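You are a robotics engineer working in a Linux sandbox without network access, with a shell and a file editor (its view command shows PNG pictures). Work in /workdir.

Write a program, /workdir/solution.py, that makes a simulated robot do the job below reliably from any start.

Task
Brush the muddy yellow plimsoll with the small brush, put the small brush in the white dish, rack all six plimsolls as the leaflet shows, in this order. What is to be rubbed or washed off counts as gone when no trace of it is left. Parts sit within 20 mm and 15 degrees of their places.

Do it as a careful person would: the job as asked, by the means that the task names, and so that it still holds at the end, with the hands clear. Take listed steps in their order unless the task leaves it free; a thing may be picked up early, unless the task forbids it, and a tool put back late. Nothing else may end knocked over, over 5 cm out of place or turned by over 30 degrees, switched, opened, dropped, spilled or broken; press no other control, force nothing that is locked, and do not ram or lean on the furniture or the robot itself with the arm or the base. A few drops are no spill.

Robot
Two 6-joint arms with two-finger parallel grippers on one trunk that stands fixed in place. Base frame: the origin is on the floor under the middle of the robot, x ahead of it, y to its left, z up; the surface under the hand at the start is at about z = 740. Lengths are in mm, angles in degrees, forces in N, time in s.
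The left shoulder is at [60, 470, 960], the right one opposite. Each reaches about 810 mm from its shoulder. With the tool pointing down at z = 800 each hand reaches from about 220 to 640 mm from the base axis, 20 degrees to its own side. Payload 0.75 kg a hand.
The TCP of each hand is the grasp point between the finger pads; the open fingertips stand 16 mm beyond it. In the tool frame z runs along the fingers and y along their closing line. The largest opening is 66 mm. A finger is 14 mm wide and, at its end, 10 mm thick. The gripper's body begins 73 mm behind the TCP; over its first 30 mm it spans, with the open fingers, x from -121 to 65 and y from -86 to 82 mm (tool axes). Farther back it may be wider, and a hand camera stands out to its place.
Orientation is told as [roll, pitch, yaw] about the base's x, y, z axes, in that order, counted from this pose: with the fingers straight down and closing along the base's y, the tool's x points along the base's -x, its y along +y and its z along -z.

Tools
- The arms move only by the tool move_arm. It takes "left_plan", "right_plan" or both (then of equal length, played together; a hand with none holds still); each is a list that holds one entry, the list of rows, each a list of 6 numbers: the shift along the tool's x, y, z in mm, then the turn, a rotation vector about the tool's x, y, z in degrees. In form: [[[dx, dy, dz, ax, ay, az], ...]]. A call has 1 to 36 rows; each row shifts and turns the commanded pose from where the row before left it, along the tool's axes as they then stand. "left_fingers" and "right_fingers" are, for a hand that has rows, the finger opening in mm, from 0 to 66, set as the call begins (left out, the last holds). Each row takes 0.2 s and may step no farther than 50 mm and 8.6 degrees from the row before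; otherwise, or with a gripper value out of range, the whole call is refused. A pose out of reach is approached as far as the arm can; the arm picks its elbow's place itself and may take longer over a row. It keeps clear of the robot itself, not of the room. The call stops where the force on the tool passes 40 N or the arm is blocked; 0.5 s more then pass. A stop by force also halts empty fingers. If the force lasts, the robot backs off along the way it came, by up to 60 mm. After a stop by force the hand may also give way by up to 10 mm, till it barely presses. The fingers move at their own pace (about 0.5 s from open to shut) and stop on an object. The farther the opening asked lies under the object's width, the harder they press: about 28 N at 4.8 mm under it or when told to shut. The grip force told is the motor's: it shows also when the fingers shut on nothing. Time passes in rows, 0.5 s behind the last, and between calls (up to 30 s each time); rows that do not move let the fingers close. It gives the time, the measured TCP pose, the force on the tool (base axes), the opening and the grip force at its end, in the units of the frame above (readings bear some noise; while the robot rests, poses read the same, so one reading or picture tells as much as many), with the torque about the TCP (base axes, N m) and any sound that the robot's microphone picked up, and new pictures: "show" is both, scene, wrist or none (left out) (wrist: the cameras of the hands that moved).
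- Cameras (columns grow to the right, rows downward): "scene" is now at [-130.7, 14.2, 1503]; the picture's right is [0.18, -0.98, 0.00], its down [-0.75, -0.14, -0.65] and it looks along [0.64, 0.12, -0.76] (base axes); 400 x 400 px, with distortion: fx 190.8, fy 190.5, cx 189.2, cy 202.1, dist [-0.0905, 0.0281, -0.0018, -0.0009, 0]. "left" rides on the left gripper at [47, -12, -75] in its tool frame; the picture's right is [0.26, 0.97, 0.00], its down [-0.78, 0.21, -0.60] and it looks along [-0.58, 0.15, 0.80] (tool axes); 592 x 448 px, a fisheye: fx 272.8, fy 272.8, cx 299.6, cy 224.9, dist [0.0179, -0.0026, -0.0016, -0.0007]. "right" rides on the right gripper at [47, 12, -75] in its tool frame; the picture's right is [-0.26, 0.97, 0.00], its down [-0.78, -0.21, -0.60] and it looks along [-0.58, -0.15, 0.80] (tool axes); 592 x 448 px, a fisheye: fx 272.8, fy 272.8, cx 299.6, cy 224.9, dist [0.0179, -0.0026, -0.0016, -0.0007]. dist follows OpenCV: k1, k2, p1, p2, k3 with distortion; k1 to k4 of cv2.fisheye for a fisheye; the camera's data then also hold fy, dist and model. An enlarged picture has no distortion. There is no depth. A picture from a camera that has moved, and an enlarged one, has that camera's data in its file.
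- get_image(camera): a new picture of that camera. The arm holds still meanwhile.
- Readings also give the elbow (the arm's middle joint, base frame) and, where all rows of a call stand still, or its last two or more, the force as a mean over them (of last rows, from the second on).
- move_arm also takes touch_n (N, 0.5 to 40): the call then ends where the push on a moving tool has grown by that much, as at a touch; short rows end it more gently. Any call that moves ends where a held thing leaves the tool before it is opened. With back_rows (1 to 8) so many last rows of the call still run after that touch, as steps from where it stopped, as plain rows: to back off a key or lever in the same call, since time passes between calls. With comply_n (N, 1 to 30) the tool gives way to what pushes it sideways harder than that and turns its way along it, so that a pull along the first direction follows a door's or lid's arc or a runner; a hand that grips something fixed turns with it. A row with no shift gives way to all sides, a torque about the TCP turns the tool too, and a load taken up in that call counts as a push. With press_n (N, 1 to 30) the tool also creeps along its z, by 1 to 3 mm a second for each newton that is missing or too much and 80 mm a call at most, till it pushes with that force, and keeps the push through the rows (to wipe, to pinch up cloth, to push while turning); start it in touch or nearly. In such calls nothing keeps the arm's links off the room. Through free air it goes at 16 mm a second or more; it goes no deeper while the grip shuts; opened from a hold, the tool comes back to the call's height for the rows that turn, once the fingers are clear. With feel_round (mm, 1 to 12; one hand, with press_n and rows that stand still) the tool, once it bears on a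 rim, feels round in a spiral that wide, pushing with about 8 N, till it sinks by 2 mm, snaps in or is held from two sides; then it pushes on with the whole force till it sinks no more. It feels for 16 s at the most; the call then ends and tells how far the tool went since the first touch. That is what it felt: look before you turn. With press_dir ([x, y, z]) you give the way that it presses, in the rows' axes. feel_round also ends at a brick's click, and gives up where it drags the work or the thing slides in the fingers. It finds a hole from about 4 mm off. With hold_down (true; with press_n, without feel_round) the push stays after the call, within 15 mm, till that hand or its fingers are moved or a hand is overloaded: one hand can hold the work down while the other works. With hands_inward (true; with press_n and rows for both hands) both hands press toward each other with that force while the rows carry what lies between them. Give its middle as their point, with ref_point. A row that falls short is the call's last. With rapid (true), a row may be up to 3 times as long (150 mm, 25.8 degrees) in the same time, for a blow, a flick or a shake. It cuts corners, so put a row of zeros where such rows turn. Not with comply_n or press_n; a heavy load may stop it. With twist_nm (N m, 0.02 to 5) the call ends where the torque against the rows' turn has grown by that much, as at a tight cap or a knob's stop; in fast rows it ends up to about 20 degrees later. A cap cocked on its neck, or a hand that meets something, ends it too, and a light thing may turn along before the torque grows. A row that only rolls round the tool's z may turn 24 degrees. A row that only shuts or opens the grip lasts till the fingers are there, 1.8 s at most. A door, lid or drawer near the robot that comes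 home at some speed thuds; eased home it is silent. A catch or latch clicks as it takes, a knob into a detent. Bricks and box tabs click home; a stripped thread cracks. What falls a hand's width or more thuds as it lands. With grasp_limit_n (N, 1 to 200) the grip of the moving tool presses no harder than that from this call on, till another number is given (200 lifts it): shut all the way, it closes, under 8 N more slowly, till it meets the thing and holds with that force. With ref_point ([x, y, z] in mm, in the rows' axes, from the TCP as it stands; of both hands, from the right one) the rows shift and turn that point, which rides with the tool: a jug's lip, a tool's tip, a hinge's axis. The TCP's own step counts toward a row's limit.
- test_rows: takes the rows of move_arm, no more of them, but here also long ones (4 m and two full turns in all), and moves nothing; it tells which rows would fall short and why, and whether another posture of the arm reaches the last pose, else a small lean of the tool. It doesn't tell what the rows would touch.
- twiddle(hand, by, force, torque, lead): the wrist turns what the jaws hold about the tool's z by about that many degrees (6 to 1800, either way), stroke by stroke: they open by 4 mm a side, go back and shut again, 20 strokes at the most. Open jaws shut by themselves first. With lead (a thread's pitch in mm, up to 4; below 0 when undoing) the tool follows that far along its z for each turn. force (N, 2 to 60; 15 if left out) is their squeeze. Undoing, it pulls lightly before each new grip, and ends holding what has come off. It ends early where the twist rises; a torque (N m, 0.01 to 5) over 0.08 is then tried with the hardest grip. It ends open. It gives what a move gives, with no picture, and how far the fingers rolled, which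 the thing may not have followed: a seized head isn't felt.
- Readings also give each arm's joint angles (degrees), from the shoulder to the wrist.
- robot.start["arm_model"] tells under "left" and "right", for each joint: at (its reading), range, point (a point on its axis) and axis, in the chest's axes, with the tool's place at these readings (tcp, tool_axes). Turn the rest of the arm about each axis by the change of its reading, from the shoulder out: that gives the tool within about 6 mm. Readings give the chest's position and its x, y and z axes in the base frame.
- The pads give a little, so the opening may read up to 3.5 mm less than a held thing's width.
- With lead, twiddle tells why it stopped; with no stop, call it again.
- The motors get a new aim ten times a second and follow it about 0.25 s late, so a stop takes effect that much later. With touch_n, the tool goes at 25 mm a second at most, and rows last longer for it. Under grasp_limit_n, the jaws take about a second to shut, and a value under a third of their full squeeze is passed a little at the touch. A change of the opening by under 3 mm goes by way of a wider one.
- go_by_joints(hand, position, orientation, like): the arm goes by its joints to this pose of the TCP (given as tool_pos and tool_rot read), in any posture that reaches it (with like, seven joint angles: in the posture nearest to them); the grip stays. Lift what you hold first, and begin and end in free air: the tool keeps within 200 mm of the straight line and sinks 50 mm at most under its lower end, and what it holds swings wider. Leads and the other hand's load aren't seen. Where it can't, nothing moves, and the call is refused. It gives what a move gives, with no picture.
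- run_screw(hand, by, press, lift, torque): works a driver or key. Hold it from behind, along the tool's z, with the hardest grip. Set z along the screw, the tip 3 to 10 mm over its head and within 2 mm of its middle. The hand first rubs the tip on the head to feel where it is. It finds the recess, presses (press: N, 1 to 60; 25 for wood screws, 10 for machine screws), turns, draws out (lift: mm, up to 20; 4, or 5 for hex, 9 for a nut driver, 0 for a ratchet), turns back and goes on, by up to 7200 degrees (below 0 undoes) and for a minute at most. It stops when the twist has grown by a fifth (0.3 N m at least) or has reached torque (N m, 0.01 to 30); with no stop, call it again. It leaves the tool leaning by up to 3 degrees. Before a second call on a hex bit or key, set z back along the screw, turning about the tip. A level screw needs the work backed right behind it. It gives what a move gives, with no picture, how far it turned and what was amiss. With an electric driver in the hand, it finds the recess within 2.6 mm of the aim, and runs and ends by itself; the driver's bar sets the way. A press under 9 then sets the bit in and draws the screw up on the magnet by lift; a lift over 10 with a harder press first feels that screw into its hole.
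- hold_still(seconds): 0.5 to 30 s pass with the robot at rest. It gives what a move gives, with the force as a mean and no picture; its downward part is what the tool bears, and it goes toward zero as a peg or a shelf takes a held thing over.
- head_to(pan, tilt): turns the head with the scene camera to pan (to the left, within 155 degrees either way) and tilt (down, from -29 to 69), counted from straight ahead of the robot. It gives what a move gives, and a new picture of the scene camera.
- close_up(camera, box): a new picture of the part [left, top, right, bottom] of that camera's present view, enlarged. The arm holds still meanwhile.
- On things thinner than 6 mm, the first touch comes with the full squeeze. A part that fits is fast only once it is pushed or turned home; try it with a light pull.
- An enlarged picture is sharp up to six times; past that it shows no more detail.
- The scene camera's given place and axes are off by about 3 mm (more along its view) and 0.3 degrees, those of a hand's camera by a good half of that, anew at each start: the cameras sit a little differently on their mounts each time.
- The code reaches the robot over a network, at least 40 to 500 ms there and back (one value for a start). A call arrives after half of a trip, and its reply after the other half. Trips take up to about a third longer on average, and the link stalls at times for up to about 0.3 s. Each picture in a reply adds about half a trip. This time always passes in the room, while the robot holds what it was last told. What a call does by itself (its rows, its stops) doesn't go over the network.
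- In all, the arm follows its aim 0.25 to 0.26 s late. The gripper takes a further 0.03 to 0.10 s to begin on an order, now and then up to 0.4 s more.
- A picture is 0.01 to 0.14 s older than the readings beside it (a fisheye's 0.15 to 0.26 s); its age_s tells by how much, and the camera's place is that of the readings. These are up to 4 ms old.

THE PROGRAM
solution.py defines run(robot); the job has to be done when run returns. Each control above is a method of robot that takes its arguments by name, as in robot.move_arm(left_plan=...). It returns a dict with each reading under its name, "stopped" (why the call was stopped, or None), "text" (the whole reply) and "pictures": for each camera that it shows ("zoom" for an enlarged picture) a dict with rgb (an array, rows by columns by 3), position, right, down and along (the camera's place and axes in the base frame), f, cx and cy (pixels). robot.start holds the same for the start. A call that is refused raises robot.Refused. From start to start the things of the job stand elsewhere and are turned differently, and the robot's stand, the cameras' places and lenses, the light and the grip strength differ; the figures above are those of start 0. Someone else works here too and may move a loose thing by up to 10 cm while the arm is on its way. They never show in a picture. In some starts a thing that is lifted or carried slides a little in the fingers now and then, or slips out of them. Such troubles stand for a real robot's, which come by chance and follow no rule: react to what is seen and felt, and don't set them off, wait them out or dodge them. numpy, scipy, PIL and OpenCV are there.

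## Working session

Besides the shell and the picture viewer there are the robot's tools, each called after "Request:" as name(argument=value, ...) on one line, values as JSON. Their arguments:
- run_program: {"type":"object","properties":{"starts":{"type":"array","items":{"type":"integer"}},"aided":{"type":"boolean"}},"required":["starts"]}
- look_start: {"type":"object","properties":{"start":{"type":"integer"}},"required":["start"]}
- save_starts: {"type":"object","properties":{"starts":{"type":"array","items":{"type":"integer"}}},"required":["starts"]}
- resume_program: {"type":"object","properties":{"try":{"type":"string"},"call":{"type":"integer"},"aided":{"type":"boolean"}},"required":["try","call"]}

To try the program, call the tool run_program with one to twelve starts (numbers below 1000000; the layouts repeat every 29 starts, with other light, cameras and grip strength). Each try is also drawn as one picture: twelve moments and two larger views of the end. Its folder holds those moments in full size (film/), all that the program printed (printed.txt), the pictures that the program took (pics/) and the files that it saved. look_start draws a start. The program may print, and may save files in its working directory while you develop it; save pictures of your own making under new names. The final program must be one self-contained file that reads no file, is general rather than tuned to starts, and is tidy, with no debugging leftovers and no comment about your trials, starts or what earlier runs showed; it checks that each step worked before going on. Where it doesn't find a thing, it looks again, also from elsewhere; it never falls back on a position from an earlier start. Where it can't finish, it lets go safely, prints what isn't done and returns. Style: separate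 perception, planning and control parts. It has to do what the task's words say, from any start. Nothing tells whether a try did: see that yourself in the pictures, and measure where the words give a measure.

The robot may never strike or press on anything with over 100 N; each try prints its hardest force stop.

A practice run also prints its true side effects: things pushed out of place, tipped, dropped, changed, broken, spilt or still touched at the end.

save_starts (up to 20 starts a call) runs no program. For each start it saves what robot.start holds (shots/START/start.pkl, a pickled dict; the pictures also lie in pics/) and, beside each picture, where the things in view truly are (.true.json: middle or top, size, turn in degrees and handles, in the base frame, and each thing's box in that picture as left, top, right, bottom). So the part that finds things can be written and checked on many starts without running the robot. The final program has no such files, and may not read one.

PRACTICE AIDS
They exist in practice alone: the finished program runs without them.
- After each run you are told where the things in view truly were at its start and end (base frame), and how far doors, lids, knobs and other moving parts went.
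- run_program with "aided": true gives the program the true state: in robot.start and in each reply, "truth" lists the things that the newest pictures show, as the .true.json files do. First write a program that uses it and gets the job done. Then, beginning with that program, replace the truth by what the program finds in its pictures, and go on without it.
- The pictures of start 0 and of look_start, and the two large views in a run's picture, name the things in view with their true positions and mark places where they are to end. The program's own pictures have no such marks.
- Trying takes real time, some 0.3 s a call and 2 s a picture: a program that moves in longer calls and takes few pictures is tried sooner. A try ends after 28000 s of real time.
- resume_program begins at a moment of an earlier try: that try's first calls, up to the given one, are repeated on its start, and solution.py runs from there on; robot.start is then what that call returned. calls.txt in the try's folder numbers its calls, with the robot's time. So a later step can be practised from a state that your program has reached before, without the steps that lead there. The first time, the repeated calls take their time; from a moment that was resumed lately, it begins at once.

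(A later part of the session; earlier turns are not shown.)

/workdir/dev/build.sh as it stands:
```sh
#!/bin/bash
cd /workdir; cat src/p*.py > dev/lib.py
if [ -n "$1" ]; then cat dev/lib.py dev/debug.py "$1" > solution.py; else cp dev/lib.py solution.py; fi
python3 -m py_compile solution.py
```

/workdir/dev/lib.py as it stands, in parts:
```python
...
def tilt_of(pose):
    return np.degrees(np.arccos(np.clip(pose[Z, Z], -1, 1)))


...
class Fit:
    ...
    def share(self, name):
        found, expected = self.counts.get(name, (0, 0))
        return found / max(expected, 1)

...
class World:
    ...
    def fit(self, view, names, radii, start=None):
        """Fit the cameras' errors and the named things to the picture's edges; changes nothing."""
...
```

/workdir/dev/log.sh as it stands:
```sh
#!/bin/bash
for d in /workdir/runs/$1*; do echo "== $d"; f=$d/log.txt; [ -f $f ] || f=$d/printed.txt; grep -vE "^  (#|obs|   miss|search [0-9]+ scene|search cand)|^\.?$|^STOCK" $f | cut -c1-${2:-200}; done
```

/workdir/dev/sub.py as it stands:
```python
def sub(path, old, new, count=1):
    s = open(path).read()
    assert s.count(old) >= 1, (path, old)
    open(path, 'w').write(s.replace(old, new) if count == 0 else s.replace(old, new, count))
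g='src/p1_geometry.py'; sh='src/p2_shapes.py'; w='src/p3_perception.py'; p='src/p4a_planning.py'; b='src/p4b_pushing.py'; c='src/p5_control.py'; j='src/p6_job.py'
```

```bash
cd /workdir; cat src/p3_perception.py
```

```text
# =============================================================================
# Perception: pictures
# =============================================================================

TABLE_COLOUR = np.array([100.0, 79.0, 65.0])
TABLE_TOP = grid(np.arange(200, 600, 9), np.arange(-400, 620, 9), [TABLE_Z])


def ramp(value, low, high):
    return np.clip((value - low) / (high - low), 0, 1).astype(np.float32)


def tints_of(rgb, table):
    """How much each pixel looks like each material, from 0 to 1, with the table's colour as white balance."""
    gain = TABLE_COLOUR / (table + 1)
    gain = np.clip(gain / gain[1], 0.87, 1.15) * np.clip(gain[1], 0.8, 1.3)
    r, g, b = np.moveaxis((cv2.GaussianBlur(rgb.astype(np.float32), (0, 0), 0.7) + 1) * gain, -1, 0)
    value = np.maximum(np.maximum(r, g), b) + 25
    hue = (g - b) / np.maximum(r - b, 1)
    light = np.log(value).astype(np.float32)
    speckle = cv2.medianBlur(abs(light - cv2.GaussianBlur(light, (0, 0), 2)), 5)
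    return {"red": ramp((r - np.maximum(g, b)) / value, 0.22, 0.58) * ramp(hue, 0.42, 0.3),
            "yellow": ramp((np.minimum(r, g) - b) / value, 0.15, 0.6),
            "blue": ramp((b - np.maximum(r, g)) / value, 0, 0.33),
            "steel": ramp((g - r) / value, -0.13, 0.02) * ramp(g, 0, 110),
            "wood": ramp((r - b) / (value - 9), 0.345, 0.5) * ramp(abs(hue - 0.44), 0.24, 0.14),
            "bristle": ramp(speckle / (np.median(speckle) + 0.002), 1.3, 3.5) * ramp((r - b) / value, 0.36, 0.28),
            "white": ramp(np.minimum(np.minimum(r, g), b), 90, 160)}


def sample(image, pixels, outside=0):
    """An image's values at any array of pixel positions."""
    flat_pixels = pixels.reshape(-1, 2).astype(np.float32)
    padded = np.pad(flat_pixels, ((0, -len(flat_pixels) % 512 + 512), (0, 0))).reshape(-1, 512, 2)
    values = cv2.remap(image, padded, None, cv2.INTER_LINEAR, borderValue=outside)
    return values.reshape(-1, *image.shape[2:])[:len(flat_pixels)].reshape(pixels.shape[:-1] + image.shape[2:])


def pose_read(reply, hand):
    pose = shift(*reply[f"{hand}_tool_pos"])
    pose[:3, :3] = Rotation.from_euler("xyz", reply[f"{hand}_tool_rot"], degrees=True).as_matrix()
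    return pose @ POINTING_DOWN


class Stance:
    """What the motors of one arm read."""

    def __init__(self, reply, hand):
        self.tool = pose_read(reply, hand)
        self.opening = float(reply[f"{hand}_gripper_width"])
        self.force = np.array(reply[f"{hand}_ft_force"], float)
        self.joints = np.delete(np.array(reply[f"{hand}_joint angles"], float), 2)
        finer = joints_for(hand, self.tool)
        if finer is not None and abs(finer - self.joints).max() < 0.5:
            self.joints = finer
        self.remainder = inverse(tool_at(hand, self.joints)) @ self.tool


class View:
    """One picture, its lens, and how the arms stood when it was taken."""

    def __init__(self, camera, picture, stances):
        self.camera, self.rgb, self.stances = camera, picture["rgb"], dict(stances)
        self.pose = shift(*picture["position"])
        self.pose[:3, :3] = np.array([picture["right"], picture["down"], picture["along"]]).T
        self.focal = np.array([picture["f"], picture.get("fy", picture["f"])])
        self.centre = np.array([picture["cx"], picture["cy"]])
        self.fisheye = picture.get("model") == "fisheye"
        self.distortion = picture.get("dist")
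        self.tints, self.covered = None, None

    def pixels(self, points):
        """Where points, told in the camera's frame, show in the picture."""
        xy, depth, k = points[..., :2], points[..., 2:], self.distortion
        if self.fisheye:
            off = np.linalg.norm(xy, axis=-1, keepdims=True) + 1e-9
            angle = np.arctan2(off, depth)
            return xy / off * angle * np.polyval([*k[3::-1], 1], angle ** 2) * self.focal + self.centre
        xy = xy / np.maximum(depth, 1e-3)
        if k is not None:
            xy = xy * np.polyval([k[1], k[0], 1], (xy ** 2).sum(-1, keepdims=True))
        return xy * self.focal + self.centre

    def cover(self, parts):
        """Blank out the robot's own parts, given as (pose in the camera's frame, solid)."""
        mask = np.zeros(self.rgb.shape[:2], np.uint8)
        for pose, solid in parts:
            corners = carry(pose, solid.corners)
            points = np.vstack([corners, (corners[:, None] / 2 + corners / 2).reshape(-1, 3)])
            points = points[unit(points)[:, Z] > (0.0 if self.fisheye else 0.3)]
            if len(points) > 2:
                outline = cv2.convexHull(np.clip(self.pixels(points), -9000, 9000).astype(np.int32))
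                cv2.fillConvexPoly(mask, outline, 1)
        if self.fisheye:
            rows, columns = np.indices(mask.shape)
            mask[np.hypot(columns - self.centre[X], rows - self.centre[Y]) > 1.06 * self.focal[X]] = 1
        self.covered = cv2.dilate(mask, np.ones((7, 7))).astype(np.float32)

    def find_edges(self, tint, points, outward, along, radius):
        """Seek the fall of a tint across expected edges: (in sight, found, pixels, directions)."""
        at = self.pixels(points)
        tangent = unit(self.pixels(points + unit(along) / 2) - at)
        normal = tangent[:, ::-1] * (-1, 1)
        normal *= np.sign((normal * (self.pixels(points + unit(outward) / 2) - at)).sum(1))[:, None]
        steps = np.arange(-radius - 3, radius + 4)
        line = at[:, None] + normal[:, None] * steps[:, None]
        value, covered = sample(self.tints[tint], line), sample(self.covered, line, 1) > 0
        fall = (value[:, 1:-5] / 2 + value[:, 2:-4] - value[:, 4:-2] - value[:, 5:-1] / 2) / 1.5
        fall[covered[:, 1:-5] | covered[:, 5:-1]] = 0
        steps = steps[3:-3]
        best = np.clip(np.argmax(fall * (1 - 0.4 * (steps / radius) ** 2), 1), 1, len(steps) - 2)
        before, peak, after = (fall[np.arange(len(at)), best + k] for k in (-1, 0, 1))
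        offset = steps[best] + np.clip((before - after) / 2 / np.minimum(before - 2 * peak + after, -1e-6), -1, 1)
        in_sight = ~covered[:, radius + 1:radius + 6].any(1)
        return in_sight, in_sight & (peak > 0.25), at + normal * offset[:, None], normal

    def score(self, marks, poses):
        """How well the picture bears out a shape's marks, for each of many poses in the camera's frame."""
        total = 0
        for tint, weight, points in marks:
            placed = np.einsum("nij,mj->nmi", poses[:, :3, :3], points) + poses[:, None, :3, 3]
            total = total + weight * sample(self.tints[tint], self.pixels(placed)).mean(1)
        return total


# =============================================================================
# Perception: the model of the room
# =============================================================================

LEVELS = (TABLE_Z, TABLE_Z + RACK.TOP)


@dataclass
class Thing:
    name: str
    shape: object
    anchor: np.ndarray      # rough pose, in the base frame or, while held, in the tool's
    hand: str = None        # the hand that holds it
    loose: bool = False     # it has slid or swung so far that it may fall


@dataclass
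class Fit:
    """The outcome of fitting the model to a picture."""
    values: np.ndarray
    spread: np.ndarray
    counts: dict            # per thing: outline points found, and expected in sight

    def share(self, name):
        found, expected = self.counts.get(name, (0, 0))
        return found / max(expected, 1)

    def shows(self, name, least=0.55, points=22):
        return self.counts.get(name, (0, 0))[0] >= points and self.share(name) > least

    def lacks(self, name):
        return self.counts.get(name, (0, 0))[1] >= 40 and self.share(name) < 0.4


class World:
    """A Kalman filter over the things' poses, the scene camera's mount and the arms' errors.

    An arm has 18 values: joint offsets, the pose of its shoulder and of its camera's mount.
    """

    ARM_SPREAD = [1, 0.7, 0.7, 3, 3, 2] + [9, 6, 4, 0.5, 0.5, 0.5] + [1.7, 1.7, 1.5, 0.2, 0.2, 0.2]
    SCENE_SPREAD = [3, 3, 5, 0.35, 0.35, 0.35]
    JITTER = [0.5, 0.5, 0.5, 0.12, 0.12, 0.12]
    UNKNOWN, FOUND, LET_GO = [15, 15, 0.4, 0.3, 0.3, 12], [4, 4, 0.6, 0.5, 0.5, 4], [4, 4, 2, 1, 1, 4]
    IN_HAND, NUDGED, SHOVED = [5, 1.5, 5, 3, 8, 3], [2.5, 2.5, 0, 0, 0, 2.5], [7, 7, 0, 0, 0, 6]
    DRIFT, SLIDE, LYING = [0.3, 0.3, 0, 0, 0, 0.3], [2, 0.3, 2, 0.7, 4, 0.7], [0, 0, 2, 4, 4, 0]
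    FALLEN, ASKEW = [12, 12, 12, 14, 14, 12], [5, 5, 5, 3, 3, 3]
    SCATTER = np.random.default_rng(0).normal(size=(250, 6)) * FALLEN

    def __init__(self):
        self.values, self.spread = np.zeros(0), np.zeros((0, 0))
        self.slots, self.things, self.stances = {}, {}, {}
        self.ground, self.mounts, self.last_seen, self.fallen = None, {}, {}, set()
        self.reset("jitter", self.JITTER)
        self.reset("scene", self.SCENE_SPREAD)
        for hand in HANDS:
            self.reset(hand, self.ARM_SPREAD)

    def reset(self, name, spread):
        if name not in self.slots:
            self.slots[name] = np.arange(len(spread)) + len(self.values)
            self.values, self.spread = np.pad(self.values, (0, len(spread))), np.pad(self.spread, (0, len(spread)))
        slot = self.slots[name]
        self.values[slot] = self.spread[slot] = self.spread[:, slot] = 0
        self.spread[slot, slot] = np.square(spread)

    def put(self, name, shape, anchor, spread, hand=None):
        self.things[name] = Thing(name, shape, anchor, hand)
        self.reset(name, np.maximum(spread, self.LYING) if isinstance(shape, Tipped) else spread)

    def note_ground(self):
        """The table, which stands square to the robot, is known to reach as far as things stand on it."""
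        corners = np.vstack([carry(pose, solid.corners) for pose, solid in self.solids(self.things)])
        self.ground = box(*np.c_[corners.min(0), corners.max(0)][:2], (0, 2 * TABLE_Z))

    @contextmanager
    def supposing(self, name, shape, pose, spread=FOUND, hand=None):
        """Let a thing be somewhere for a moment, to try a guess or to plan ahead."""
        saved = self.values.copy(), self.spread.copy(), dict(self.slots), dict(self.things)
        self.put(name, shape, pose, spread, hand)
        try:
            yield
        finally:
            self.values, self.spread, self.slots, self.things = saved

    def loosen(self, name, spread):
        """The thing may have moved by about so much."""
        self.spread[self.slots[name], self.slots[name]] += np.square(spread)

    def forget(self, name, fallen=False):
        """A thing is no longer where it was; one that may have fallen can lie in any way."""
        if name in TIPPED and (fallen or not self.stands(name)):
            self.fallen.add(name)
        self.last_seen[name] = self.pose(name)[:3, 3]
        del self.things[name]

    def stands(self, name):
        """Whether a thing is held upright or stands level; a shoe that has fallen into the dish does not."""
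        thing, pose = self.things[name], self.pose(name)
        if thing.hand or thing.shape is not SHAPES[name]:
            return thing.shape is SHAPES[name]
        if name in PLIMSOLLS and "dish" in self.things:
            footprint = carry(inverse(self.pose("dish")) @ pose, thing.shape.skin) * (1, 1, 0)
            if DISH.solids[0].distance(footprint + (0, 0, 1)).min() < 0 and pose[Z, 3] > TABLE_Z + 3:
                return False
        return tilt_of(pose) < 9

    def held_by(self, hand):
        return next((name for name, thing in self.things.items() if thing.hand == hand), None)

    # ---- poses

    def shoulder_error(self, hand, values):
        return nudge(SHOULDER[hand], values[self.slots[hand]][6:12]) @ inverse(SHOULDER[hand])

    def tool_for(self, hand, joints, values=None):
        """Where the tool truly is when the joints read so."""
        values = self.values if values is None else values
        return self.shoulder_error(hand, values) @ tool_at(hand, joints + values[self.slots[hand]][:6])

    def joints_for(self, hand, tool):
        """What the joints have to read for the tool to be truly there, or None."""
        joints = joints_for(hand, inverse(self.shoulder_error(hand, self.values)) @ tool)
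        return None if joints is None else joints - self.values[self.slots[hand]][:6]

    def tool(self, hand, stances=None, values=None):
        stance = (stances or self.stances)[hand]
        return self.tool_for(hand, stance.joints, values) @ stance.remainder

    def grip(self, name, values=None):
        """A thing's pose in its parent frame: the tool's while held, else the base's."""
        return nudge(self.things[name].anchor, (self.values if values is None else values)[self.slots[name]])

    def pose(self, name, stances=None, values=None):
        hand, pose = self.things[name].hand, self.grip(name, values)
        return self.tool(hand, stances, values) @ pose if hand else pose

    def camera(self, view, values=None):
        values = self.values if values is None else values
        pose = view.pose
        if view.camera in HANDS:
            mount = inverse(view.stances[view.camera].tool) @ pose
            pose = self.tool(view.camera, view.stances, values) @ nudge(mount, values[self.slots[view.camera]][12:])
        else:
            pose = pose @ nudge(np.eye(4), values[self.slots["scene"]])
        return nudge(pose, values[self.slots["jitter"]])

    def solids(self, names, stances=None, values=None):
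        poses = {name: self.pose(name, stances, values) for name in names}
        return [(poses[name], solid) for name in names for solid in self.things[name].shape.solids]

    def arm_solids(self, hand, stances=None):
        stance, tool = (stances or self.stances)[hand], self.tool(hand, stances)
        return (finger_solids(tool, stance.opening) + [(tool, solid) for solid in HAND_BODY]
                + [(link, ARM_LINK) for link in arm_frames(hand, stance.joints)[:2]])

    def view(self, camera, picture):
        view = View(camera, picture, self.stances)
        self.reset("jitter", self.JITTER)
        parts = []
        for hand in HANDS:
            solids = self.arm_solids(hand)
            parts += solids[:len(FINGERS)] if hand == camera or camera in HANDS and self.held_by(hand) else solids
        to_camera = inverse(self.camera(view))
        view.cover([(to_camera @ pose, solid) for pose, solid in parts])
        view.tints = tints_of(view.rgb, self.table_colour(view))
        return view

    def unhidden(self, view, points, names):
        """Those of the points that none of the named things hides from the camera."""
        eye = self.camera(view)[:3, 3]
        for pose, solid in self.solids(names, view.stances):
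            points = points[~solid.hides(carry(inverse(pose), eye), carry(inverse(pose), points))]
        return points

    def table_colour(self, view):
        """The colour of the bare table in a picture."""
        camera = self.camera(view)
        points = TABLE_TOP[(TABLE_TOP - camera[:3, 3]) @ camera[:3, Z] > 0]
< truncated lines 305-318 >
...d for them, and how many should be in sight."""
        local = self.seen_from(view, [name], values)[0]
        pose, eye = self.pose(name, view.stances, values), self.camera(view, values)[:3, 3]
        rows, expected = [], 0
        for tint, points, outward, along in self.things[name].shape.edges(inverse(local)[:3, 3]):
            in_sight, found, pixels, normals = view.find_edges(
                tint, carry(local, points), outward @ local[:3, :3].T, along @ local[:3, :3].T, radius)
            placed = carry(pose, points)
            for back, solid in solids:
                if in_sight.any():
                    in_sight[in_sight] = ~solid.hides(carry(back, eye), carry(back, placed[in_sight]), 1.5)
            rows.append(np.c_[points, pixels, normals][found & in_sight])
            expected += int(in_sight.sum())
        return np.vstack(rows), expected

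    def fit(self, view, names, radii, start=None):
        """Fit the cameras' errors and the named things to the picture's edges; changes nothing."""
        values = self.values.copy() if start is None else start
        prior = np.linalg.inv(self.spread)
        arms = {view.camera} | {self.things[name].hand for name in names} - {None}
        free = np.concatenate([self.slots[key] for key in ("jitter", *arms, *names)])
        for radius in radii:
            solids = {name: [(inverse(pose), solid) for pose, solid in self.solids([name], view.stances, values)]
                      for name in self.things}
            matches = [self.match(view, name, values, radius,
                                  [s for key in solids if key != name for s in solids[key]]) for name in names]
            rows = np.vstack([found for found, _ in matches])
            owner = np.repeat(np.arange(len(names)), [len(found) for found, _ in matches])
            points, pixels, normals = np.c_[rows[:, :3], np.ones(len(rows))], rows[:, 3:5], rows[:, 5:]
            poses = self.seen_from(view, names, values)
            changes = np.array([self.seen_from(view, names, values + 0.01 * (np.arange(len(values)) == k)) - poses
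                                for k in free]) / 0.01
            local = np.einsum("nij,nj->ni", poses[owner, :3], points)
            at = view.pixels(local)
            slope = np.stack([((view.pixels(local + 0.01 * e) - at) * normals).sum(1) / 0.01 for e in np.eye(3)], 1)
            jacobian = np.zeros((len(rows), len(values)))
            jacobian[:, free] = np.einsum("ni,knij,nj->nk", slope, changes[:, owner, :3], points)
            grain = np.hypot(1.0, 0.6 * view.focal[X] / np.linalg.norm(local, axis=1))
            misses, step = ((at - pixels) * normals).sum(1), np.zeros(len(values))
            for _ in range(4):
                left = misses + jacobian @ step
                weight = 1 / (1 + (left / (grain * radius / 4)) ** 2) / (2.5 * grain) ** 2
                information = prior + jacobian.T @ (jacobian * weight[:, None])
                step = -np.linalg.solve(information, jacobian.T @ (weight * misses) + prior @ (values - self.values))
            values = values + step
        good = abs(misses + jacobian @ step) < 1.3 * grain
        counts = {name: (int(good[owner == k].sum()), matches[k][1]) for k, name in enumerate(names)}
        return Fit(values, np.linalg.inv(information), counts)

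    def accept(self, fit):
        self.values, self.spread = fit.values, (fit.spread + fit.spread.T) / 2

    def observe(self, view, radii=(10, 7, 5, 4), start=None):
        """Take in a picture; things that it does not bear out are left as they were."""
        for name, thing in self.things.items():
            if thing.shape is not RACK:
                self.loosen(name, self.SLIDE if thing.hand else self.DRIFT)
        first = self.fit(view, list(self.things), radii, start)
        sound = [name for name in self.things if first.share(name) > 0.45]
        if sound:
            values = first.values.copy()
            for name in set(self.things) - set(sound):
                values[self.slots[name]] = self.values[self.slots[name]]
            second = self.fit(view, sound, radii[-2:], values)
            if sum(second.counts[name][0] for name in sound) >= 40:
                self.accept(second)
            first.counts.update(second.counts)
        return first

    def calibrate(self, view):
        """Take in a hand's picture while its camera may still be degrees off; tells if that worked."""
        names = [name for name, thing in self.things.items() if thing.shape is not LEAFLET]
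        camera, angles = self.camera(view), np.arange(-10, 10.1, 1.25)
        turns = [np.r_[0, 0, 0, camera[:3, :3] @ (a, b, c)] for a in angles for b in angles for c in (-4, 0, 4)]
        to_camera = np.array([inverse(nudge(camera, step)) for step in turns])
        scores = sum(view.score(self.things[name].shape.marks, to_camera @ self.pose(name, view.stances))
                     for name in names)
        start = self.values.copy()
        start[self.slots["jitter"]] = turns[np.argmax(scores)]
        trial = self.fit(view, names, (18, 14, 10, 7, 5, 4), start)
        found, expected = np.sum(list(trial.counts.values()), axis=0)
        if found < 150 or found < 0.55 * expected:
            return False
        self.observe(view, (5, 4), trial.values)
        return True

    # ---- searching

    def guesses(self, view, name, shape, level, overlap=12, count=5):
        """The likeliest poses of a shape in the free room on a level."""
        tint, anchor = shape.anchor
        camera = self.camera(view)
        to_camera = inverse(camera)
        xs, ys = np.meshgrid(np.arange(120, 1000, 6.0), np.arange(-700, 850, 6.0))
        spots = np.c_[xs.ravel(), ys.ravel(), np.full(xs.size, level + anchor[Z])]
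        strength = sample(cv2.dilate(view.tints[tint], np.ones((3, 3))), view.pixels(carry(to_camera, spots)))
        spots = spots[(strength > 0.45) & (unit(camera[:3, 3] - spots)[:, Z] > 0.4)]
        spots = self.unhidden(view, spots, self.others(name))
        spots = spots[::len(spots) // 2000 + 1]
        poses, scores = [], []
        for yaw in shape.yaws if len(spots) else ():
            turned = np.tile(turn(Z, yaw), (len(spots), 1, 1))
            turned[:, :3, 3] += spots - carry(turn(Z, yaw), anchor)
            poses.append(turned)
            scores.append(view.score(shape.marks, to_camera @ turned))
        if not poses:
            return []
        poses, scores, best = np.concatenate(poses), np.concatenate(scores), []
        for _ in range(12 * count):
            pose = poses[np.argmax(scores)]
            if len(best) == count or scores.max() < 0.15:
                break
            free = self.vacant(name, shape, pose, overlap)
            best += [pose] * free
            near = np.linalg.norm(poses[:, :3, 3] - pose[:3, 3], axis=1) < (25 if free else 10)
            alike = poses[:, :3, X] @ pose[:3, X]
            scores[near & ((abs(alike) if isinstance(shape, Slab) else alike) > 0.5)] = 0
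        return best

    def try_at(self, view, name, shape, pose, spread=UNKNOWN, hand=None):
        """The pose that a thing settles to from a guess, and its Fit; changes nothing."""
        with self.supposing(name, shape, pose, spread, hand):
            fit = self.fit(view, [name], (14, 10, 7, 5, 4))
            return self.grip(name, fit.values), fit

    def try_in_all(self, views, name, shape, pose, spread):
        """The same from several pictures together; the Fit counts the points in them all."""
        for radius in (14, 14, 10, 7, 5, 4):
            with self.supposing(name, shape, pose, spread):
                fits = [self.revisit(view, name, [radius]) for view in views]
                pose = self.grip(name)
        return pose, replace(fits[-1], counts={name: np.sum([fit.counts[name] for fit in fits], axis=0)})

    def revisit(self, view, name, radii):
        """Take in what an earlier picture shows of one thing."""
        self.reset("jitter", self.JITTER)
        fit = self.fit(view, [name], radii)
        self.accept(fit)
        return fit

    def likeness(self, views, shape, poses):
        """How well several pictures bear out a shape's marks at each pose, less a cost for being in the table."""
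        sunk = TABLE_Z - (poses[:, Z, :3] @ shape.skin.T).min(1) - poses[:, Z, 3]
        return (np.mean([view.score(shape.marks, inverse(self.camera(view)) @ poses) for view in views], axis=0)
                - np.maximum(sunk - 3, 0) / 50)

    def leaning_guesses(self, views, name, shape, count=5):
        """The likeliest poses of a shape that may lean any way, scattered round the level ones."""
        rough, best = [], []
        for pose in (pose for view in views for pose in self.places_for(view, name, shape, 30)):
            for size in (1.2, 0.7, 0.4):
                poses = np.array([pose] + [nudge(pose, step * size) for step in self.SCATTER])
                scores = self.likeness(views, shape, poses)
                pose = poses[np.argmax(scores)]
            rough.append((scores.max(), pose))
        for _, pose in sorted(rough, key=lambda entry: -entry[0]):
            if self.vacant(name, shape, pose, 18) and all(np.dot(gap(pose, taken), (1, 0.5)) > 16 for taken in best):
                best.append(pose)
        return best[:count]

    def others(self, name):
        return [key for key in self.things if key != name]

    def over_rack(self, pose):
        return "rack" in self.things and (
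            abs((inverse(self.pose("rack")) @ pose)[:2, 3]) < (RACK.HALF_DEPTH + 10, RACK.HALF_WIDTH + 10)).all()

    def vacant(self, name, shape, pose, overlap):
        """Whether a thing can rest there: not in mid-air, and not where another known thing is."""
        points = carry(pose, np.vstack([np.vstack([solid.middle, solid.corners]) for solid in shape.solids]))
        if points[:, Z].min() > TABLE_Z + RACK.TOP / 2 + 10 and not self.over_rack(pose):
            return False
        return all(solid.distance(carry(inverse(place), points)).min() > -overlap
                   for place, solid in self.solids(self.others(name)))

    def places_for(self, view, name, shape, overlap=12):
        """The likeliest poses of a shape on the table and, for what can be carried, on the rack."""
        return [pose for level in (LEVELS if name in TIPPED else [TABLE_Z])
                for pose in self.guesses(view, name, shape, level, overlap)]

    def search(self, view, name, least):
        """Seek an upright thing all over a picture; enters it if that share of its outline is borne out."""
        to_camera, shape, found = inverse(self.camera(view)), SHAPES[name], []
        for guess in self.places_for(view, name, shape):
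            pose, fit = self.try_at(view, name, shape, guess)
            if fit.shows(name, least, 32) and self.vacant(name, shape, pose, 7):
                found.append((fit.share(name) + view.score(shape.marks, to_camera @ [pose])[0] / 3, pose))
        if found:
            self.put(name, shape, max(found, key=lambda entry: entry[0])[1], self.FOUND)
            self.accept(self.fit(view, [name], (5, 4)))
        return bool(found)

    def search_fallen(self, views, name):
        """Seek a thing that may lean on another, or lie on its side or its back, in several pictures together."""
        found = []
        for shape in [SHAPES[name], *TIPPED[name]]:
            for guess in self.leaning_guesses(views, name, shape):
                free, fit = self.try_in_all(views, name, shape, guess, self.FALLEN)
                trials = [(free, fit, self.ASKEW, -0.06)]
                for level in LEVELS:
                    if tilt_of(free) < 18 and abs(free[Z, 3] - level) < 10:
                        pose = flat(*free[:2, 3], level, yaw_of(free))
                        trials.append((*self.try_in_all(views, name, shape, pose, self.FOUND), self.FOUND, 0))
                for pose, fit, spread, doubt in trials:
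                    likeness = self.likeness(views, shape, pose[None])[0]
                    if (fit.shows(name, 0.66, 70) and likeness > 0.25 and tilt_of(pose) < 55
                            and self.vacant(name, shape, pose, 9)):
                        found.append((fit.share(name) + likeness / 4 + doubt - tilt_of(pose) / 600, shape, pose, spread))
        if found:
            self.put(name, *max(found, key=lambda entry: entry[0])[1:])
            self.fallen.discard(name)
            for view in views:
                self.revisit(view, name, (5, 4))

    def search_near(self, view, name, least):
        """Seek a thing that has slid or swung between the fingers, or has been shoved along the table."""
        thing, grip, best = self.things[name], self.grip(name), None
        if thing.hand:
            moves = grid(np.arange(-30, 31, 6), (-6, 0, 6, 12), np.arange(-84, 85, 7))
            poses = np.array([shift(x, 0, z) @ turn(Y, swing) @ grip for x, z, swing in moves])
            parent, spread = self.tool(thing.hand), self.IN_HAND
        else:
            moves = grid(np.arange(-42, 43, 6), np.arange(-42, 43, 6), np.arange(-40, 41, 8))
            poses = np.array([shift(x, y) @ grip @ turn(Z, yaw) for x, y, yaw in moves])
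            parent, spread = np.eye(4), self.FOUND
        scores = view.score(thing.shape.marks, inverse(self.camera(view)) @ parent @ poses)
        for _ in range(6):
            k = np.argmax(scores)
            scores[np.linalg.norm(moves - moves[k], axis=1) < 13] = -np.inf
            pose, fit = self.try_at(view, name, thing.shape, poses[k], spread, thing.hand)
            if fit.shows(name, least):
                best, least = pose, fit.share(name)
        if best is not None:
            self.put(name, thing.shape, best, spread, thing.hand)
        return best is not None

    def follow(self, view, name):
        """Take in a picture, and seek a thing round about if it fits poorly where it was thought to be."""
        fit = self.observe(view)
        if fit.share(name) < 0.74 and self.search_near(view, name, max(fit.share(name) + 0.13, 0.62)):
            fit = self.observe(view)
        return fit

    # ---- mud

    def mud(self, view, name):
        """How blotchy a shoe's white toe cap is, beyond smooth shading: 1 can just be told from clean."""
        shoe = self.things[name].shape
        x, y = np.meshgrid(np.arange(52, 72, 0.25), np.arange(-22, 22, 0.25))
        points = np.stack([x, y, griddata(shoe.toe[:, :2], shoe.toe[:, Z], (x, y), fill_value=13)], -1)
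        toe = sample(view.rgb[..., 1], view.pixels(carry(self.seen_from(view, [name], self.values)[0], points)))
        cap = (x > 58) & (np.hypot(x - 54, y + 3 * shoe.side) < 13)
        light, x, y = np.log(cv2.GaussianBlur(toe.astype(np.float32), (0, 0), 2.5) + 4)[cap], x[cap] - 60, y[cap]
        shading = np.c_[np.ones_like(x), x, y, x * x, x * y, y * y]
        return np.std(light - shading @ np.linalg.lstsq(shading, light, rcond=None)[0]) / 0.022
```

```bash
cd /workdir; cat > /tmp/e.py <<'EOF'
exec(open('dev/sub.py').read())
sub(w, '''                        found.append((fit.share(name) + likeness / 4 + doubt - tilt_of(pose) / 600, shape, pose, spread))
''', '''                        merit = fit.share(name) + likeness / 4 + doubt - tilt_of(pose) / 600
                        found.append((merit, shape, pose, spread))
''')
EOF
python3 /tmp/e.py; ./dev/build.sh dev/e0.py; ps aux --sort=-%cpu | head -5
```

```text
USER       PID %CPU %MEM    VSZ   RSS TTY      STAT START   TIME COMMAND
root      6505  0.2  0.0      0     0 ?        I    23:23   0:00 [kdamond.0]
root         1  0.1  0.3  63248 12448 ?        S<Ll 16:17   0:43 /process_api --firecracker-init --addr 0.0.0.0:2024 --max-ws-buffer-size 32768 --block-local-connections --log-vsock-port 5002 --control-vsock-port 5001 --listen-vsock-port 2024 --tcp-readiness-only --auth-required
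root        41  0.0  0.0      0     0 ?        SN   16:17   0:12 [khugepaged]
```

Request:
run_program(starts=[87,88,89,90,91,93,94,95], aided=true)

```text
start 87: the program ran to its end; ended at 820 s after 278 calls; force stops 0; side effects: none; picture: runs/038_start87/film.png
truly, at the start (base frame, mm): small brush middle [523.0, -98.0, 756.0], turned 12.0 degrees; muddy yellow plimsoll middle [358.0, 151.0, 763.0], turned -169.0 degrees; dish top [439.0, -258.0, 744.0], turned -53.0 degrees; left red plimsoll middle [359.0, -121.0, 763.0], turned 8.0 degrees; right red plimsoll middle [359.0, 399.0, 763.0], turned -173.0 degrees; right yellow plimsoll middle [365.0, 254.0, 763.0], turned 171.0 degrees; left blue plimsoll middle [334.0, 25.0, 763.0], turned 171.0 degrees; right blue plimsoll middle [394.0, 552.0, 763.0], turned 3.0 degrees; white dish middle [439.0, -258.0, 748.0], turned -53.0 degrees
truly, at the end (base frame, mm): small brush middle [440.0, -257.0, 760.0], turned 35.0 degrees; muddy yellow plimsoll middle [534.0, 239.0, 825.0], turned 0.0 degrees; dish top [439.0, -258.0, 744.0], turned -53.0 degrees; left red plimsoll middle [534.0, 404.0, 825.0], turned 1.0 degrees; right red plimsoll middle [534.0, 330.0, 825.0], turned 0.0 degrees; right yellow plimsoll middle [535.0, 164.0, 825.0], turned 0.0 degrees; left blue plimsoll middle [533.0, 71.0, 825.0], turned 0.0 degrees; right blue plimsoll middle [532.0, 0.0, 825.0], turned 0.0 degrees
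The job is done.

start 88: the program ran to its end; ended at 898 s after 290 calls; force stops 0; side effects: none; picture: runs/038_start88/film.png
truly, at the start (base frame, mm): small brush middle [530.0, -119.0, 756.0], turned -16.0 degrees; muddy yellow plimsoll middle [363.0, 146.0, 763.0], turned -177.0 degrees; dish top [504.0, -239.0, 744.0], turned -76.0 degrees; left red plimsoll middle [369.0, -89.0, 763.0], turned 22.0 degrees; right red plimsoll middle [367.0, 394.0, 763.0], turned -165.0 degrees; right yellow plimsoll middle [364.0, 270.0, 763.0], turned -148.0 degrees; left blue plimsoll middle [358.0, 42.0, 763.0], turned -177.0 degrees; right blue plimsoll middle [384.0, 559.0, 763.0], turned 31.0 degrees; white dish middle [504.0, -239.0, 748.0], turned -76.0 degrees; plimsoll leaflet middle [719.0, 111.0, 873.0], turned -85.0 degrees
truly, at the end (base frame, mm): small brush middle [503.0, -239.0, 760.0], turned -167.0 degrees; muddy yellow plimsoll middle [535.0, 236.0, 825.0], turned -1.0 degrees; dish top [504.0, -239.0, 744.0], turned -76.0 degrees; left red plimsoll middle [534.0, 402.0, 825.0], turned 0.0 degrees; right red plimsoll middle [533.0, 330.0, 825.0], turned 0.0 degrees; right yellow plimsoll middle [533.0, 164.0, 825.0], turned 0.0 degrees; left blue plimsoll middle [533.0, 71.0, 825.0], turned 0.0 degrees; right blue plimsoll middle [533.0, -2.0, 825.0], turned 0.0 degrees
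The job is done.

start 89: the program ran to its end; ended at 836 s after 289 calls; force stops 0; side effects: none; picture: runs/038_start89/film.png
truly, at the start (base frame, mm): small brush middle [503.0, -131.0, 756.0], turned 0.0 degrees; muddy yellow plimsoll middle [348.0, 166.0, 763.0], turned 173.0 degrees; dish top [427.0, -253.0, 744.0], turned -89.0 degrees; left red plimsoll middle [342.0, -143.0, 763.0], turned -10.0 degrees; right red plimsoll middle [360.0, 397.0, 763.0], turned 179.0 degrees; right yellow plimsoll middle [360.0, 252.0, 763.0], turned 178.0 degrees; left blue plimsoll middle [337.0, 22.0, 763.0], turned 174.0 degrees; right blue plimsoll middle [437.0, 589.0, 763.0], turned 24.0 degrees; white dish middle [427.0, -253.0, 748.0], turned -89.0 degrees
truly, at the end (base frame, mm): small brush middle [430.0, -252.0, 760.0], turned -179.0 degrees; muddy yellow plimsoll middle [534.0, 236.0, 825.0], turned -1.0 degrees; dish top [427.0, -253.0, 744.0], turned -89.0 degrees; left red plimsoll middle [534.0, 401.0, 825.0], turned 0.0 degrees; right red plimsoll middle [536.0, 329.0, 825.0], turned 0.0 degrees; right yellow plimsoll middle [533.0, 164.0, 825.0], turned 1.0 degrees; left blue plimsoll middle [531.0, 70.0, 825.0], turned 0.0 degrees; right blue plimsoll middle [532.0, 0.0, 825.0], turned 1.0 degrees
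The job is done.

start 90: the program ran to its end; ended at 963 s after 304 calls; force stops 0; side effects: none; picture: runs/038_start90/film.png
truly, at the start (base frame, mm): small brush middle [483.0, 56.0, 756.0], turned 13.0 degrees; muddy yellow plimsoll middle [305.0, 187.0, 763.0], turned -178.0 degrees; dish top [535.0, -214.0, 744.0], turned -93.0 degrees; left red plimsoll middle [300.0, -115.0, 763.0], turned 8.0 degrees; right red plimsoll middle [299.0, 451.0, 763.0], turned 165.0 degrees; right yellow plimsoll middle [277.0, 281.0, 763.0], turned -171.0 degrees; left blue plimsoll middle [307.0, 31.0, 763.0], turned -170.0 degrees; right blue plimsoll middle [319.0, 598.0, 763.0], turned 12.0 degrees; white dish middle [535.0, -214.0, 748.0], turned -93.0 degrees; plimsoll leaflet middle [737.0, 177.0, 873.0], turned -88.0 degrees
truly, at the end (base frame, mm): small brush middle [533.0, -214.0, 760.0], turned -3.0 degrees; muddy yellow plimsoll middle [484.0, 287.0, 825.0], turned 0.0 degrees; dish top [535.0, -214.0, 744.0], turned -93.0 degrees; left red plimsoll middle [484.0, 451.0, 825.0], turned 1.0 degrees; right red plimsoll middle [485.0, 378.0, 825.0], turned 0.0 degrees; right yellow plimsoll middle [484.0, 212.0, 825.0], turned 0.0 degrees; left blue plimsoll middle [485.0, 122.0, 825.0], turned -1.0 degrees; right blue plimsoll middle [482.0, 49.0, 825.0], turned 1.0 degrees
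The job is done.

start 91: the program ran to its end; ended at 741 s after 246 calls; force stops 0; side effects: none; picture: runs/038_start91/film.png
truly, at the start (base frame, mm): small brush middle [484.0, -105.0, 756.0], turned -25.0 degrees; muddy yellow plimsoll middle [345.0, 183.0, 763.0], turned 177.0 degrees; dish top [570.0, -251.0, 744.0], turned -109.0 degrees; left red plimsoll middle [334.0, -66.0, 763.0], turned 0.0 degrees; right red plimsoll middle [364.0, 389.0, 763.0], turned 162.0 degrees; right yellow plimsoll middle [338.0, 263.0, 763.0], turned -178.0 degrees; left blue plimsoll middle [327.0, 63.0, 763.0], turned 172.0 degrees; right blue plimsoll middle [391.0, 551.0, 763.0], turned -37.0 degrees; white dish middle [570.0, -251.0, 748.0], turned -109.0 degrees; plimsoll leaflet middle [748.0, 276.0, 873.0], turned -91.0 degrees
truly, at the end (base frame, mm): small brush middle [568.0, -251.0, 760.0], turned 159.0 degrees; muddy yellow plimsoll middle [533.0, 237.0, 825.0], turned -1.0 degrees; dish top [570.0, -251.0, 744.0], turned -109.0 degrees; left red plimsoll middle [533.0, 402.0, 825.0], turned 0.0 degrees; right red plimsoll middle [534.0, 328.0, 825.0], turned 0.0 degrees; right yellow plimsoll middle [535.0, 163.0, 825.0], turned 0.0 degrees; left blue plimsoll middle [533.0, 71.0, 825.0], turned 0.0 degrees; right blue plimsoll middle [535.0, -2.0, 825.0], turned 0.0 degrees
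The job is done.

start 93: the program ran to its end; ended at 883 s after 288 calls; force stops 0; side effects: none; picture: runs/038_start93/film.png
truly, at the start (base frame, mm): small brush middle [540.0, -41.0, 756.0], turned -10.0 degrees; muddy yellow plimsoll middle [313.0, 158.0, 763.0], turned 174.0 degrees; dish top [453.0, -207.0, 744.0], turned -84.0 degrees; left red plimsoll middle [299.0, -55.0, 763.0], turned 2.0 degrees; right red plimsoll middle [309.0, 436.0, 763.0], turned 164.0 degrees; right yellow plimsoll middle [312.0, 323.0, 763.0], turned -165.0 degrees; left blue plimsoll middle [287.0, 47.0, 763.0], turned 172.0 degrees; right blue plimsoll middle [359.0, 606.0, 763.0], turned 27.0 degrees; white dish middle [453.0, -207.0, 748.0], turned -84.0 degrees
truly, at the end (base frame, mm): small brush middle [457.0, -207.0, 760.0], turned -175.0 degrees; muddy yellow plimsoll middle [482.0, 287.0, 825.0], turned 0.0 degrees; dish top [453.0, -207.0, 744.0], turned -84.0 degrees; left red plimsoll middle [484.0, 452.0, 825.0], turned 0.0 degrees; right red plimsoll middle [484.0, 378.0, 825.0], turned 1.0 degrees; right yellow plimsoll middle [483.0, 213.0, 825.0], turned 0.0 degrees; left blue plimsoll middle [483.0, 121.0, 825.0], turned 0.0 degrees; right blue plimsoll middle [483.0, 48.0, 825.0], turned 1.0 degrees
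The job is done.

start 94: the program ran to its end; ended at 769 s after 273 calls; force stops 0; side effects: none; picture: runs/038_start94/film.png
truly, at the start (base frame, mm): small brush middle [513.0, -110.0, 756.0], turned -10.0 degrees; muddy yellow plimsoll middle [382.0, 115.0, 763.0], turned 158.0 degrees; dish top [466.0, -221.0, 744.0], turned -79.0 degrees; left red plimsoll middle [353.0, -109.0, 763.0], turned 4.0 degrees; right red plimsoll middle [337.0, 392.0, 763.0], turned 179.0 degrees; right yellow plimsoll middle [348.0, 269.0, 763.0], turned -168.0 degrees; left blue plimsoll middle [337.0, -1.0, 763.0], turned -171.0 degrees; right blue plimsoll middle [415.0, 522.0, 763.0], turned 14.0 degrees; white dish middle [466.0, -221.0, 748.0], turned -79.0 degrees
truly, at the end (base frame, mm): small brush middle [467.0, -221.0, 760.0], turned -169.0 degrees; muddy yellow plimsoll middle [533.0, 237.0, 825.0], turned -1.0 degrees; dish top [466.0, -221.0, 744.0], turned -79.0 degrees; left red plimsoll middle [534.0, 402.0, 825.0], turned 0.0 degrees; right red plimsoll middle [537.0, 331.0, 825.0], turned 1.0 degrees; right yellow plimsoll middle [533.0, 165.0, 825.0], turned 0.0 degrees; left blue plimsoll middle [533.0, 71.0, 825.0], turned -1.0 degrees; right blue plimsoll middle [533.0, -1.0, 825.0], turned 0.0 degrees
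The job is done.

start 95: the program ran to its end; ended at 1285 s after 393 calls; force stops 0; side effects: none; picture: runs/038_start95/film.png
truly, at the start (base frame, mm): small brush middle [554.0, -137.0, 756.0], turned 9.0 degrees; muddy yellow plimsoll middle [422.0, 4.0, 763.0], turned -165.0 degrees; dish top [622.0, -379.0, 744.0], turned -108.0 degrees; left red plimsoll middle [385.0, -263.0, 763.0], turned 15.0 degrees; right red plimsoll middle [400.0, 260.0, 763.0], turned 165.0 degrees; right yellow plimsoll middle [414.0, 119.0, 763.0], turned 178.0 degrees; left blue plimsoll middle [402.0, -139.0, 763.0], turned 170.0 degrees; right blue plimsoll middle [427.0, 431.0, 763.0], turned -5.0 degrees
truly, at the end (base frame, mm): small brush middle [620.0, -377.0, 760.0], turned -19.0 degrees; muddy yellow plimsoll middle [581.0, 86.0, 825.0], turned -1.0 degrees; dish top [622.0, -379.0, 744.0], turned -108.0 degrees; left red plimsoll middle [584.0, 252.0, 825.0], turned 0.0 degrees; right red plimsoll middle [582.0, 179.0, 825.0], turned 0.0 degrees; right yellow plimsoll middle [579.0, 16.0, 825.0], turned 0.0 degrees; left blue plimsoll middle [581.0, -81.0, 825.0], turned 0.0 degrees; right blue plimsoll middle [584.0, -152.0, 825.0], turned 2.0 degrees
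The job is done.
```

```bash
cd /workdir; cat dev/toes.py; ./dev/log.sh 038 150 | grep -vE "^(PLACED|LEG|SCRUB|STOP|  search|MUD)" | head -80; ls runs/038_start95 | grep -v obs | head -30
```

```text
import sys,glob,cv2,numpy as np
rows=[]
for d in sorted(sum((glob.glob(f'/workdir/runs/{a}*') for a in sys.argv[1:]),[])):
    im=cv2.imread(d+'/toe.png')
    if im is None: continue
    n=im.shape[1]//464
    muds=[l.split()[1] for l in open(d+'/printed.txt') if l.startswith('MUD')]
    ts=[cv2.resize(im[:,464*i+120:464*(i+1)],None,fx=.5,fy=.5,interpolation=cv2.INTER_AREA) for i in range(n)]
    for t,m in zip(ts,muds): cv2.putText(t,m,(2,228),0,.5,(255,255,255))
    cv2.putText(ts[0],d.split('/')[-1],(2,14),0,.5,(255,255,255))
    for i in range(0,n,9):
        r=ts[i:i+9];r+=[0*r[0]]*(9-len(r));rows.append(np.hstack(r))
cv2.imwrite('/workdir/dev/m.png',np.vstack(rows))
== /workdir/runs/038_start87
PUSH right open 52 [ 484.6 -111.2  769.2] -> [ 497.3 -141.7  769.1] axis [ 0.   0.3 -1. ] from (514,-100,-0 y-168 t0) expect (525,-121,-0 y-153 t0) pr
PUSHED to (525,-122,0 y-148 t0)
NEAR obs67 ryp least 0.86 False (355,254,68 y172 t2) [1.2s]
NEAR obs69 ryp least 0.84 False (523,164,91 y-0 t0) [1.3s]
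NEAR obs80 lbp least 0.83 False (525,73,132 y0 t2) [1.0s]
NEAR obs81 lbp least 0.84 False (524,70,94 y-0 t0) [1.0s]
The job is done.
CPU 266.885207725
== /workdir/runs/038_start88
trouble: the left arm stopped: stopped in row 10 (left hand): the held thing left the tool; the commanded pose is now the measured one
the right red plimsoll has slipped out of the left hand
FALLEN 12 rrp ('(376,393,0 y-160 t0)', array([0., 1.])) [20.9s]
NEAR obs66 lrp least 0.85 False (349,-74,68 y-113 t0) [1.1s]
trouble: the left hand can't reach that far
NEAR obs103 rbp least 0.62 True (325,-6,59 y94 t3) [1.2s]
The job is done.
CPU 216.38528033400002
== /workdir/runs/038_start89
trouble: the left arm stopped: stopped in row 11 (left hand): the held thing left the tool; the commanded pose is now the measured one
the left red plimsoll has slipped out of the left hand
FALLEN 13 lrp ('(343,-69,-0 y-25 t0)', array([0., 1.])) [24.1s]
NEAR obs96 rbp least 0.62 True (371,26,65 y94 t2) [1.3s]
The job is done.
CPU 203.215546264
== /workdir/runs/038_start90
PUSH left open 16 [464.   97.9 771.5] -> [464.6  22.9 771.3] axis [ 0.  -0.3 -1. ] from (479,60,-0 y-166 t0) expect (481,-10,-0 y-172 t0) prospect 98 
PUSH left open 52 [416.2  91.5 769.9] -> [416.9  22.5 769.7] axis [ 0.3 -0.2 -0.9] from (479,60,-0 y-166 t0) expect (493,26,-0 y-130 t0) prospect 70 [
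PUSHED to (491,27,-0 y48 t0)
PUSH left open 16 [464.7  60.  772.8] -> [465.1  18.  772.6] axis [ 0.  -0.3 -1. ] from (491,27,-0 y48 t0) expect (507,9,-0 y52 t0) prospect 40 [3s]
PUSHED to (504,7,-0 y60 t0)
PUSH right PINCH 52.6 [477.8 -37.4 764.7] -> [452.6 -80.5 764.7] axis [ 0.3  0.7 -0.7] from (504,7,-0 y60 t0) expect (479,-36,-0 y60 t0) prospect 4 [4
PUSHED to (481,-29,-0 y-121 t0)
The job is done.
CPU 420.13311821400004
== /workdir/runs/038_start91
PUSH right open 0 [521.  -80.1 770.9] -> [ 507.5 -113.4  770.8] axis [ 0.   0.3 -1. ] from (482,-99,0 y155 t0) expect (469,-121,-1 y138 t0) prospect 1
PUSHED to (467,-120,-0 y134 t0)
NEAR obs18 lyp least 0.62 True (300,191,0 y178 t0) [1.0s]
trouble: the left yellow plimsoll lies otherwise than was thought
NEAR obs40 lyp least 0.62 True (309,-173,0 y-91 t1) [0.9s]
PUSH right open 16 [ 350.3 -117.2  772.9] -> [350.  -75.2 772.9] axis [ 0.3 -0.3 -0.9] from (333,-61,0 y0 t0) expect (329,-25,-2 y8 t0) prospect 0 [6s
PUSHED to (334,-29,-0 y7 t0)
The job is done.
CPU 368.378681258
== /workdir/runs/038_start93
PUSH right open 52 [471.5 -53.7 769.9] -> [514.1 -96.  770. ] axis [ 0.2  0.3 -0.9] from (540,-35,-0 y170 t0) expect (576,-41,0 y-170 t0) prospect 26 
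PUSHED to (569,-37,-0 y-2 t0)
PUSH right open 16 [491.5 -15.6 777. ] -> [538.4 -62.1 777.2] axis [ 0.2  0.5 -0.8] from (569,-37,-0 y-2 t0) expect (594,-66,0 y33 t0) prospect 14 [4s
PUSHED to (614,-57,0 y8 t0)
PUSH right PINCH 52.6 [566.6 -63.8 765.1] -> [517.1 -71.2 764.8] axis [ 0.5  0.1 -0.9] from (614,-57,0 y8 t0) expect (565,-64,0 y8 t0) prospect 10 [4s
PUSHED to (565,-65,-0 y-172 t0)
NEAR obs29 brush least 0.62 False (566,-65,-0 y-172 t0) [1.1s]
trouble: not where it was: the brush
FALLEN 17 brush ('(488,-43,-0 y8 t1)', array([0., 1.])) [18.4s]
PUSH right open 52 [443.6 -54.  770.1] -> [443.7 -93.  770.1] axis [ 0.3  0.3 -0.9] from (488,-43,-0 y8 t1) expect (493,-63,0 y32 t0) prospect 3 [4s]
PUSHED to (492,-61,-0 y-151 t0)
The job is done.
CPU 384.08721828399996
== /workdir/runs/038_start94
PUSH right open 0 [438.6 -85.3 774.4] -> [ 513.7 -115.6  774.5] axis [ 0.2  0.3 -0.9] from (510,-106,0 y-10 t0) expect (581,-122,-0 y3 t0) prospect 9 
PUSHED to (575,-127,-0 y-8 t0)
NEAR obs59 lrp least 0.85 False (323,-99,67 y-24 t1) [1.2s]
NEAR obs60 lrp least 0.82 False (527,406,135 y0 t0) [1.3s]
NEAR obs61 lrp least 0.86 False (527,406,91 y1 t1) [1.2s]
The job is done.
CPU 256.46742979100003
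== /workdir/runs/038_start95
PUSH None
NEAR obs16 lbp least 0.62 False (400,-140,-0 y170 t0) [1.1s]
trouble: not where it was: the left blue plimsoll
FALLEN 13 lbp ('(380,-77,-1 y163 t0)', array([0., 1.])) [20.8s]
PUSH right open 52 [ 508.6 -108.   770.7] -> [ 508.7 -135.   770.7] axis [ 0. -0. -1.] from (551,-138,-0 y9 t0) expect (552,-161,-0 y11 t0) prospect 9
NEAR obs29 lbp least 0.82 False (376,-78,64 y165 t0) [0.9s]
NEAR obs31 lbp least 0.84 False (400,-354,31 y180 t0) [1.2s]
PUSH right PINCH 52.6 [ 495.6 -146.8  764.9] -> [ 446.2 -154.3  764.8] axis [ 0.7 -0.  -0.7] from (551,-138,-0 y9 t0) expect (502,-146,-0 y9 t0) prosp
PUSHED to (500,-149,-0 y-169 t0)
NEAR obs41 lyp least 0.87 False (421,2,0 y-166 t0) [1.0s]
NEAR obs50 lyp least 0.87 False (424,6,1 y-169 t0) [1.1s]
trouble: the left arm stopped: stopped in row 9 (left hand): the held thing left the tool; the commanded pose is now the measured one
calls.txt
fall013.jpg
fall013_0.pkl
fall013_1.pkl
fall013_2.pkl
fall015.jpg
fall015_0.pkl
fall015_1.pkl
fall015_2.pkl
fall016.jpg
fall016_0.pkl
fall016_1.pkl
fall016_2.pkl
film
film.png
lags.pkl
log.txt
pics
printed.txt
solution.py
srch004.pkl
srch011.pkl
toe.png
```

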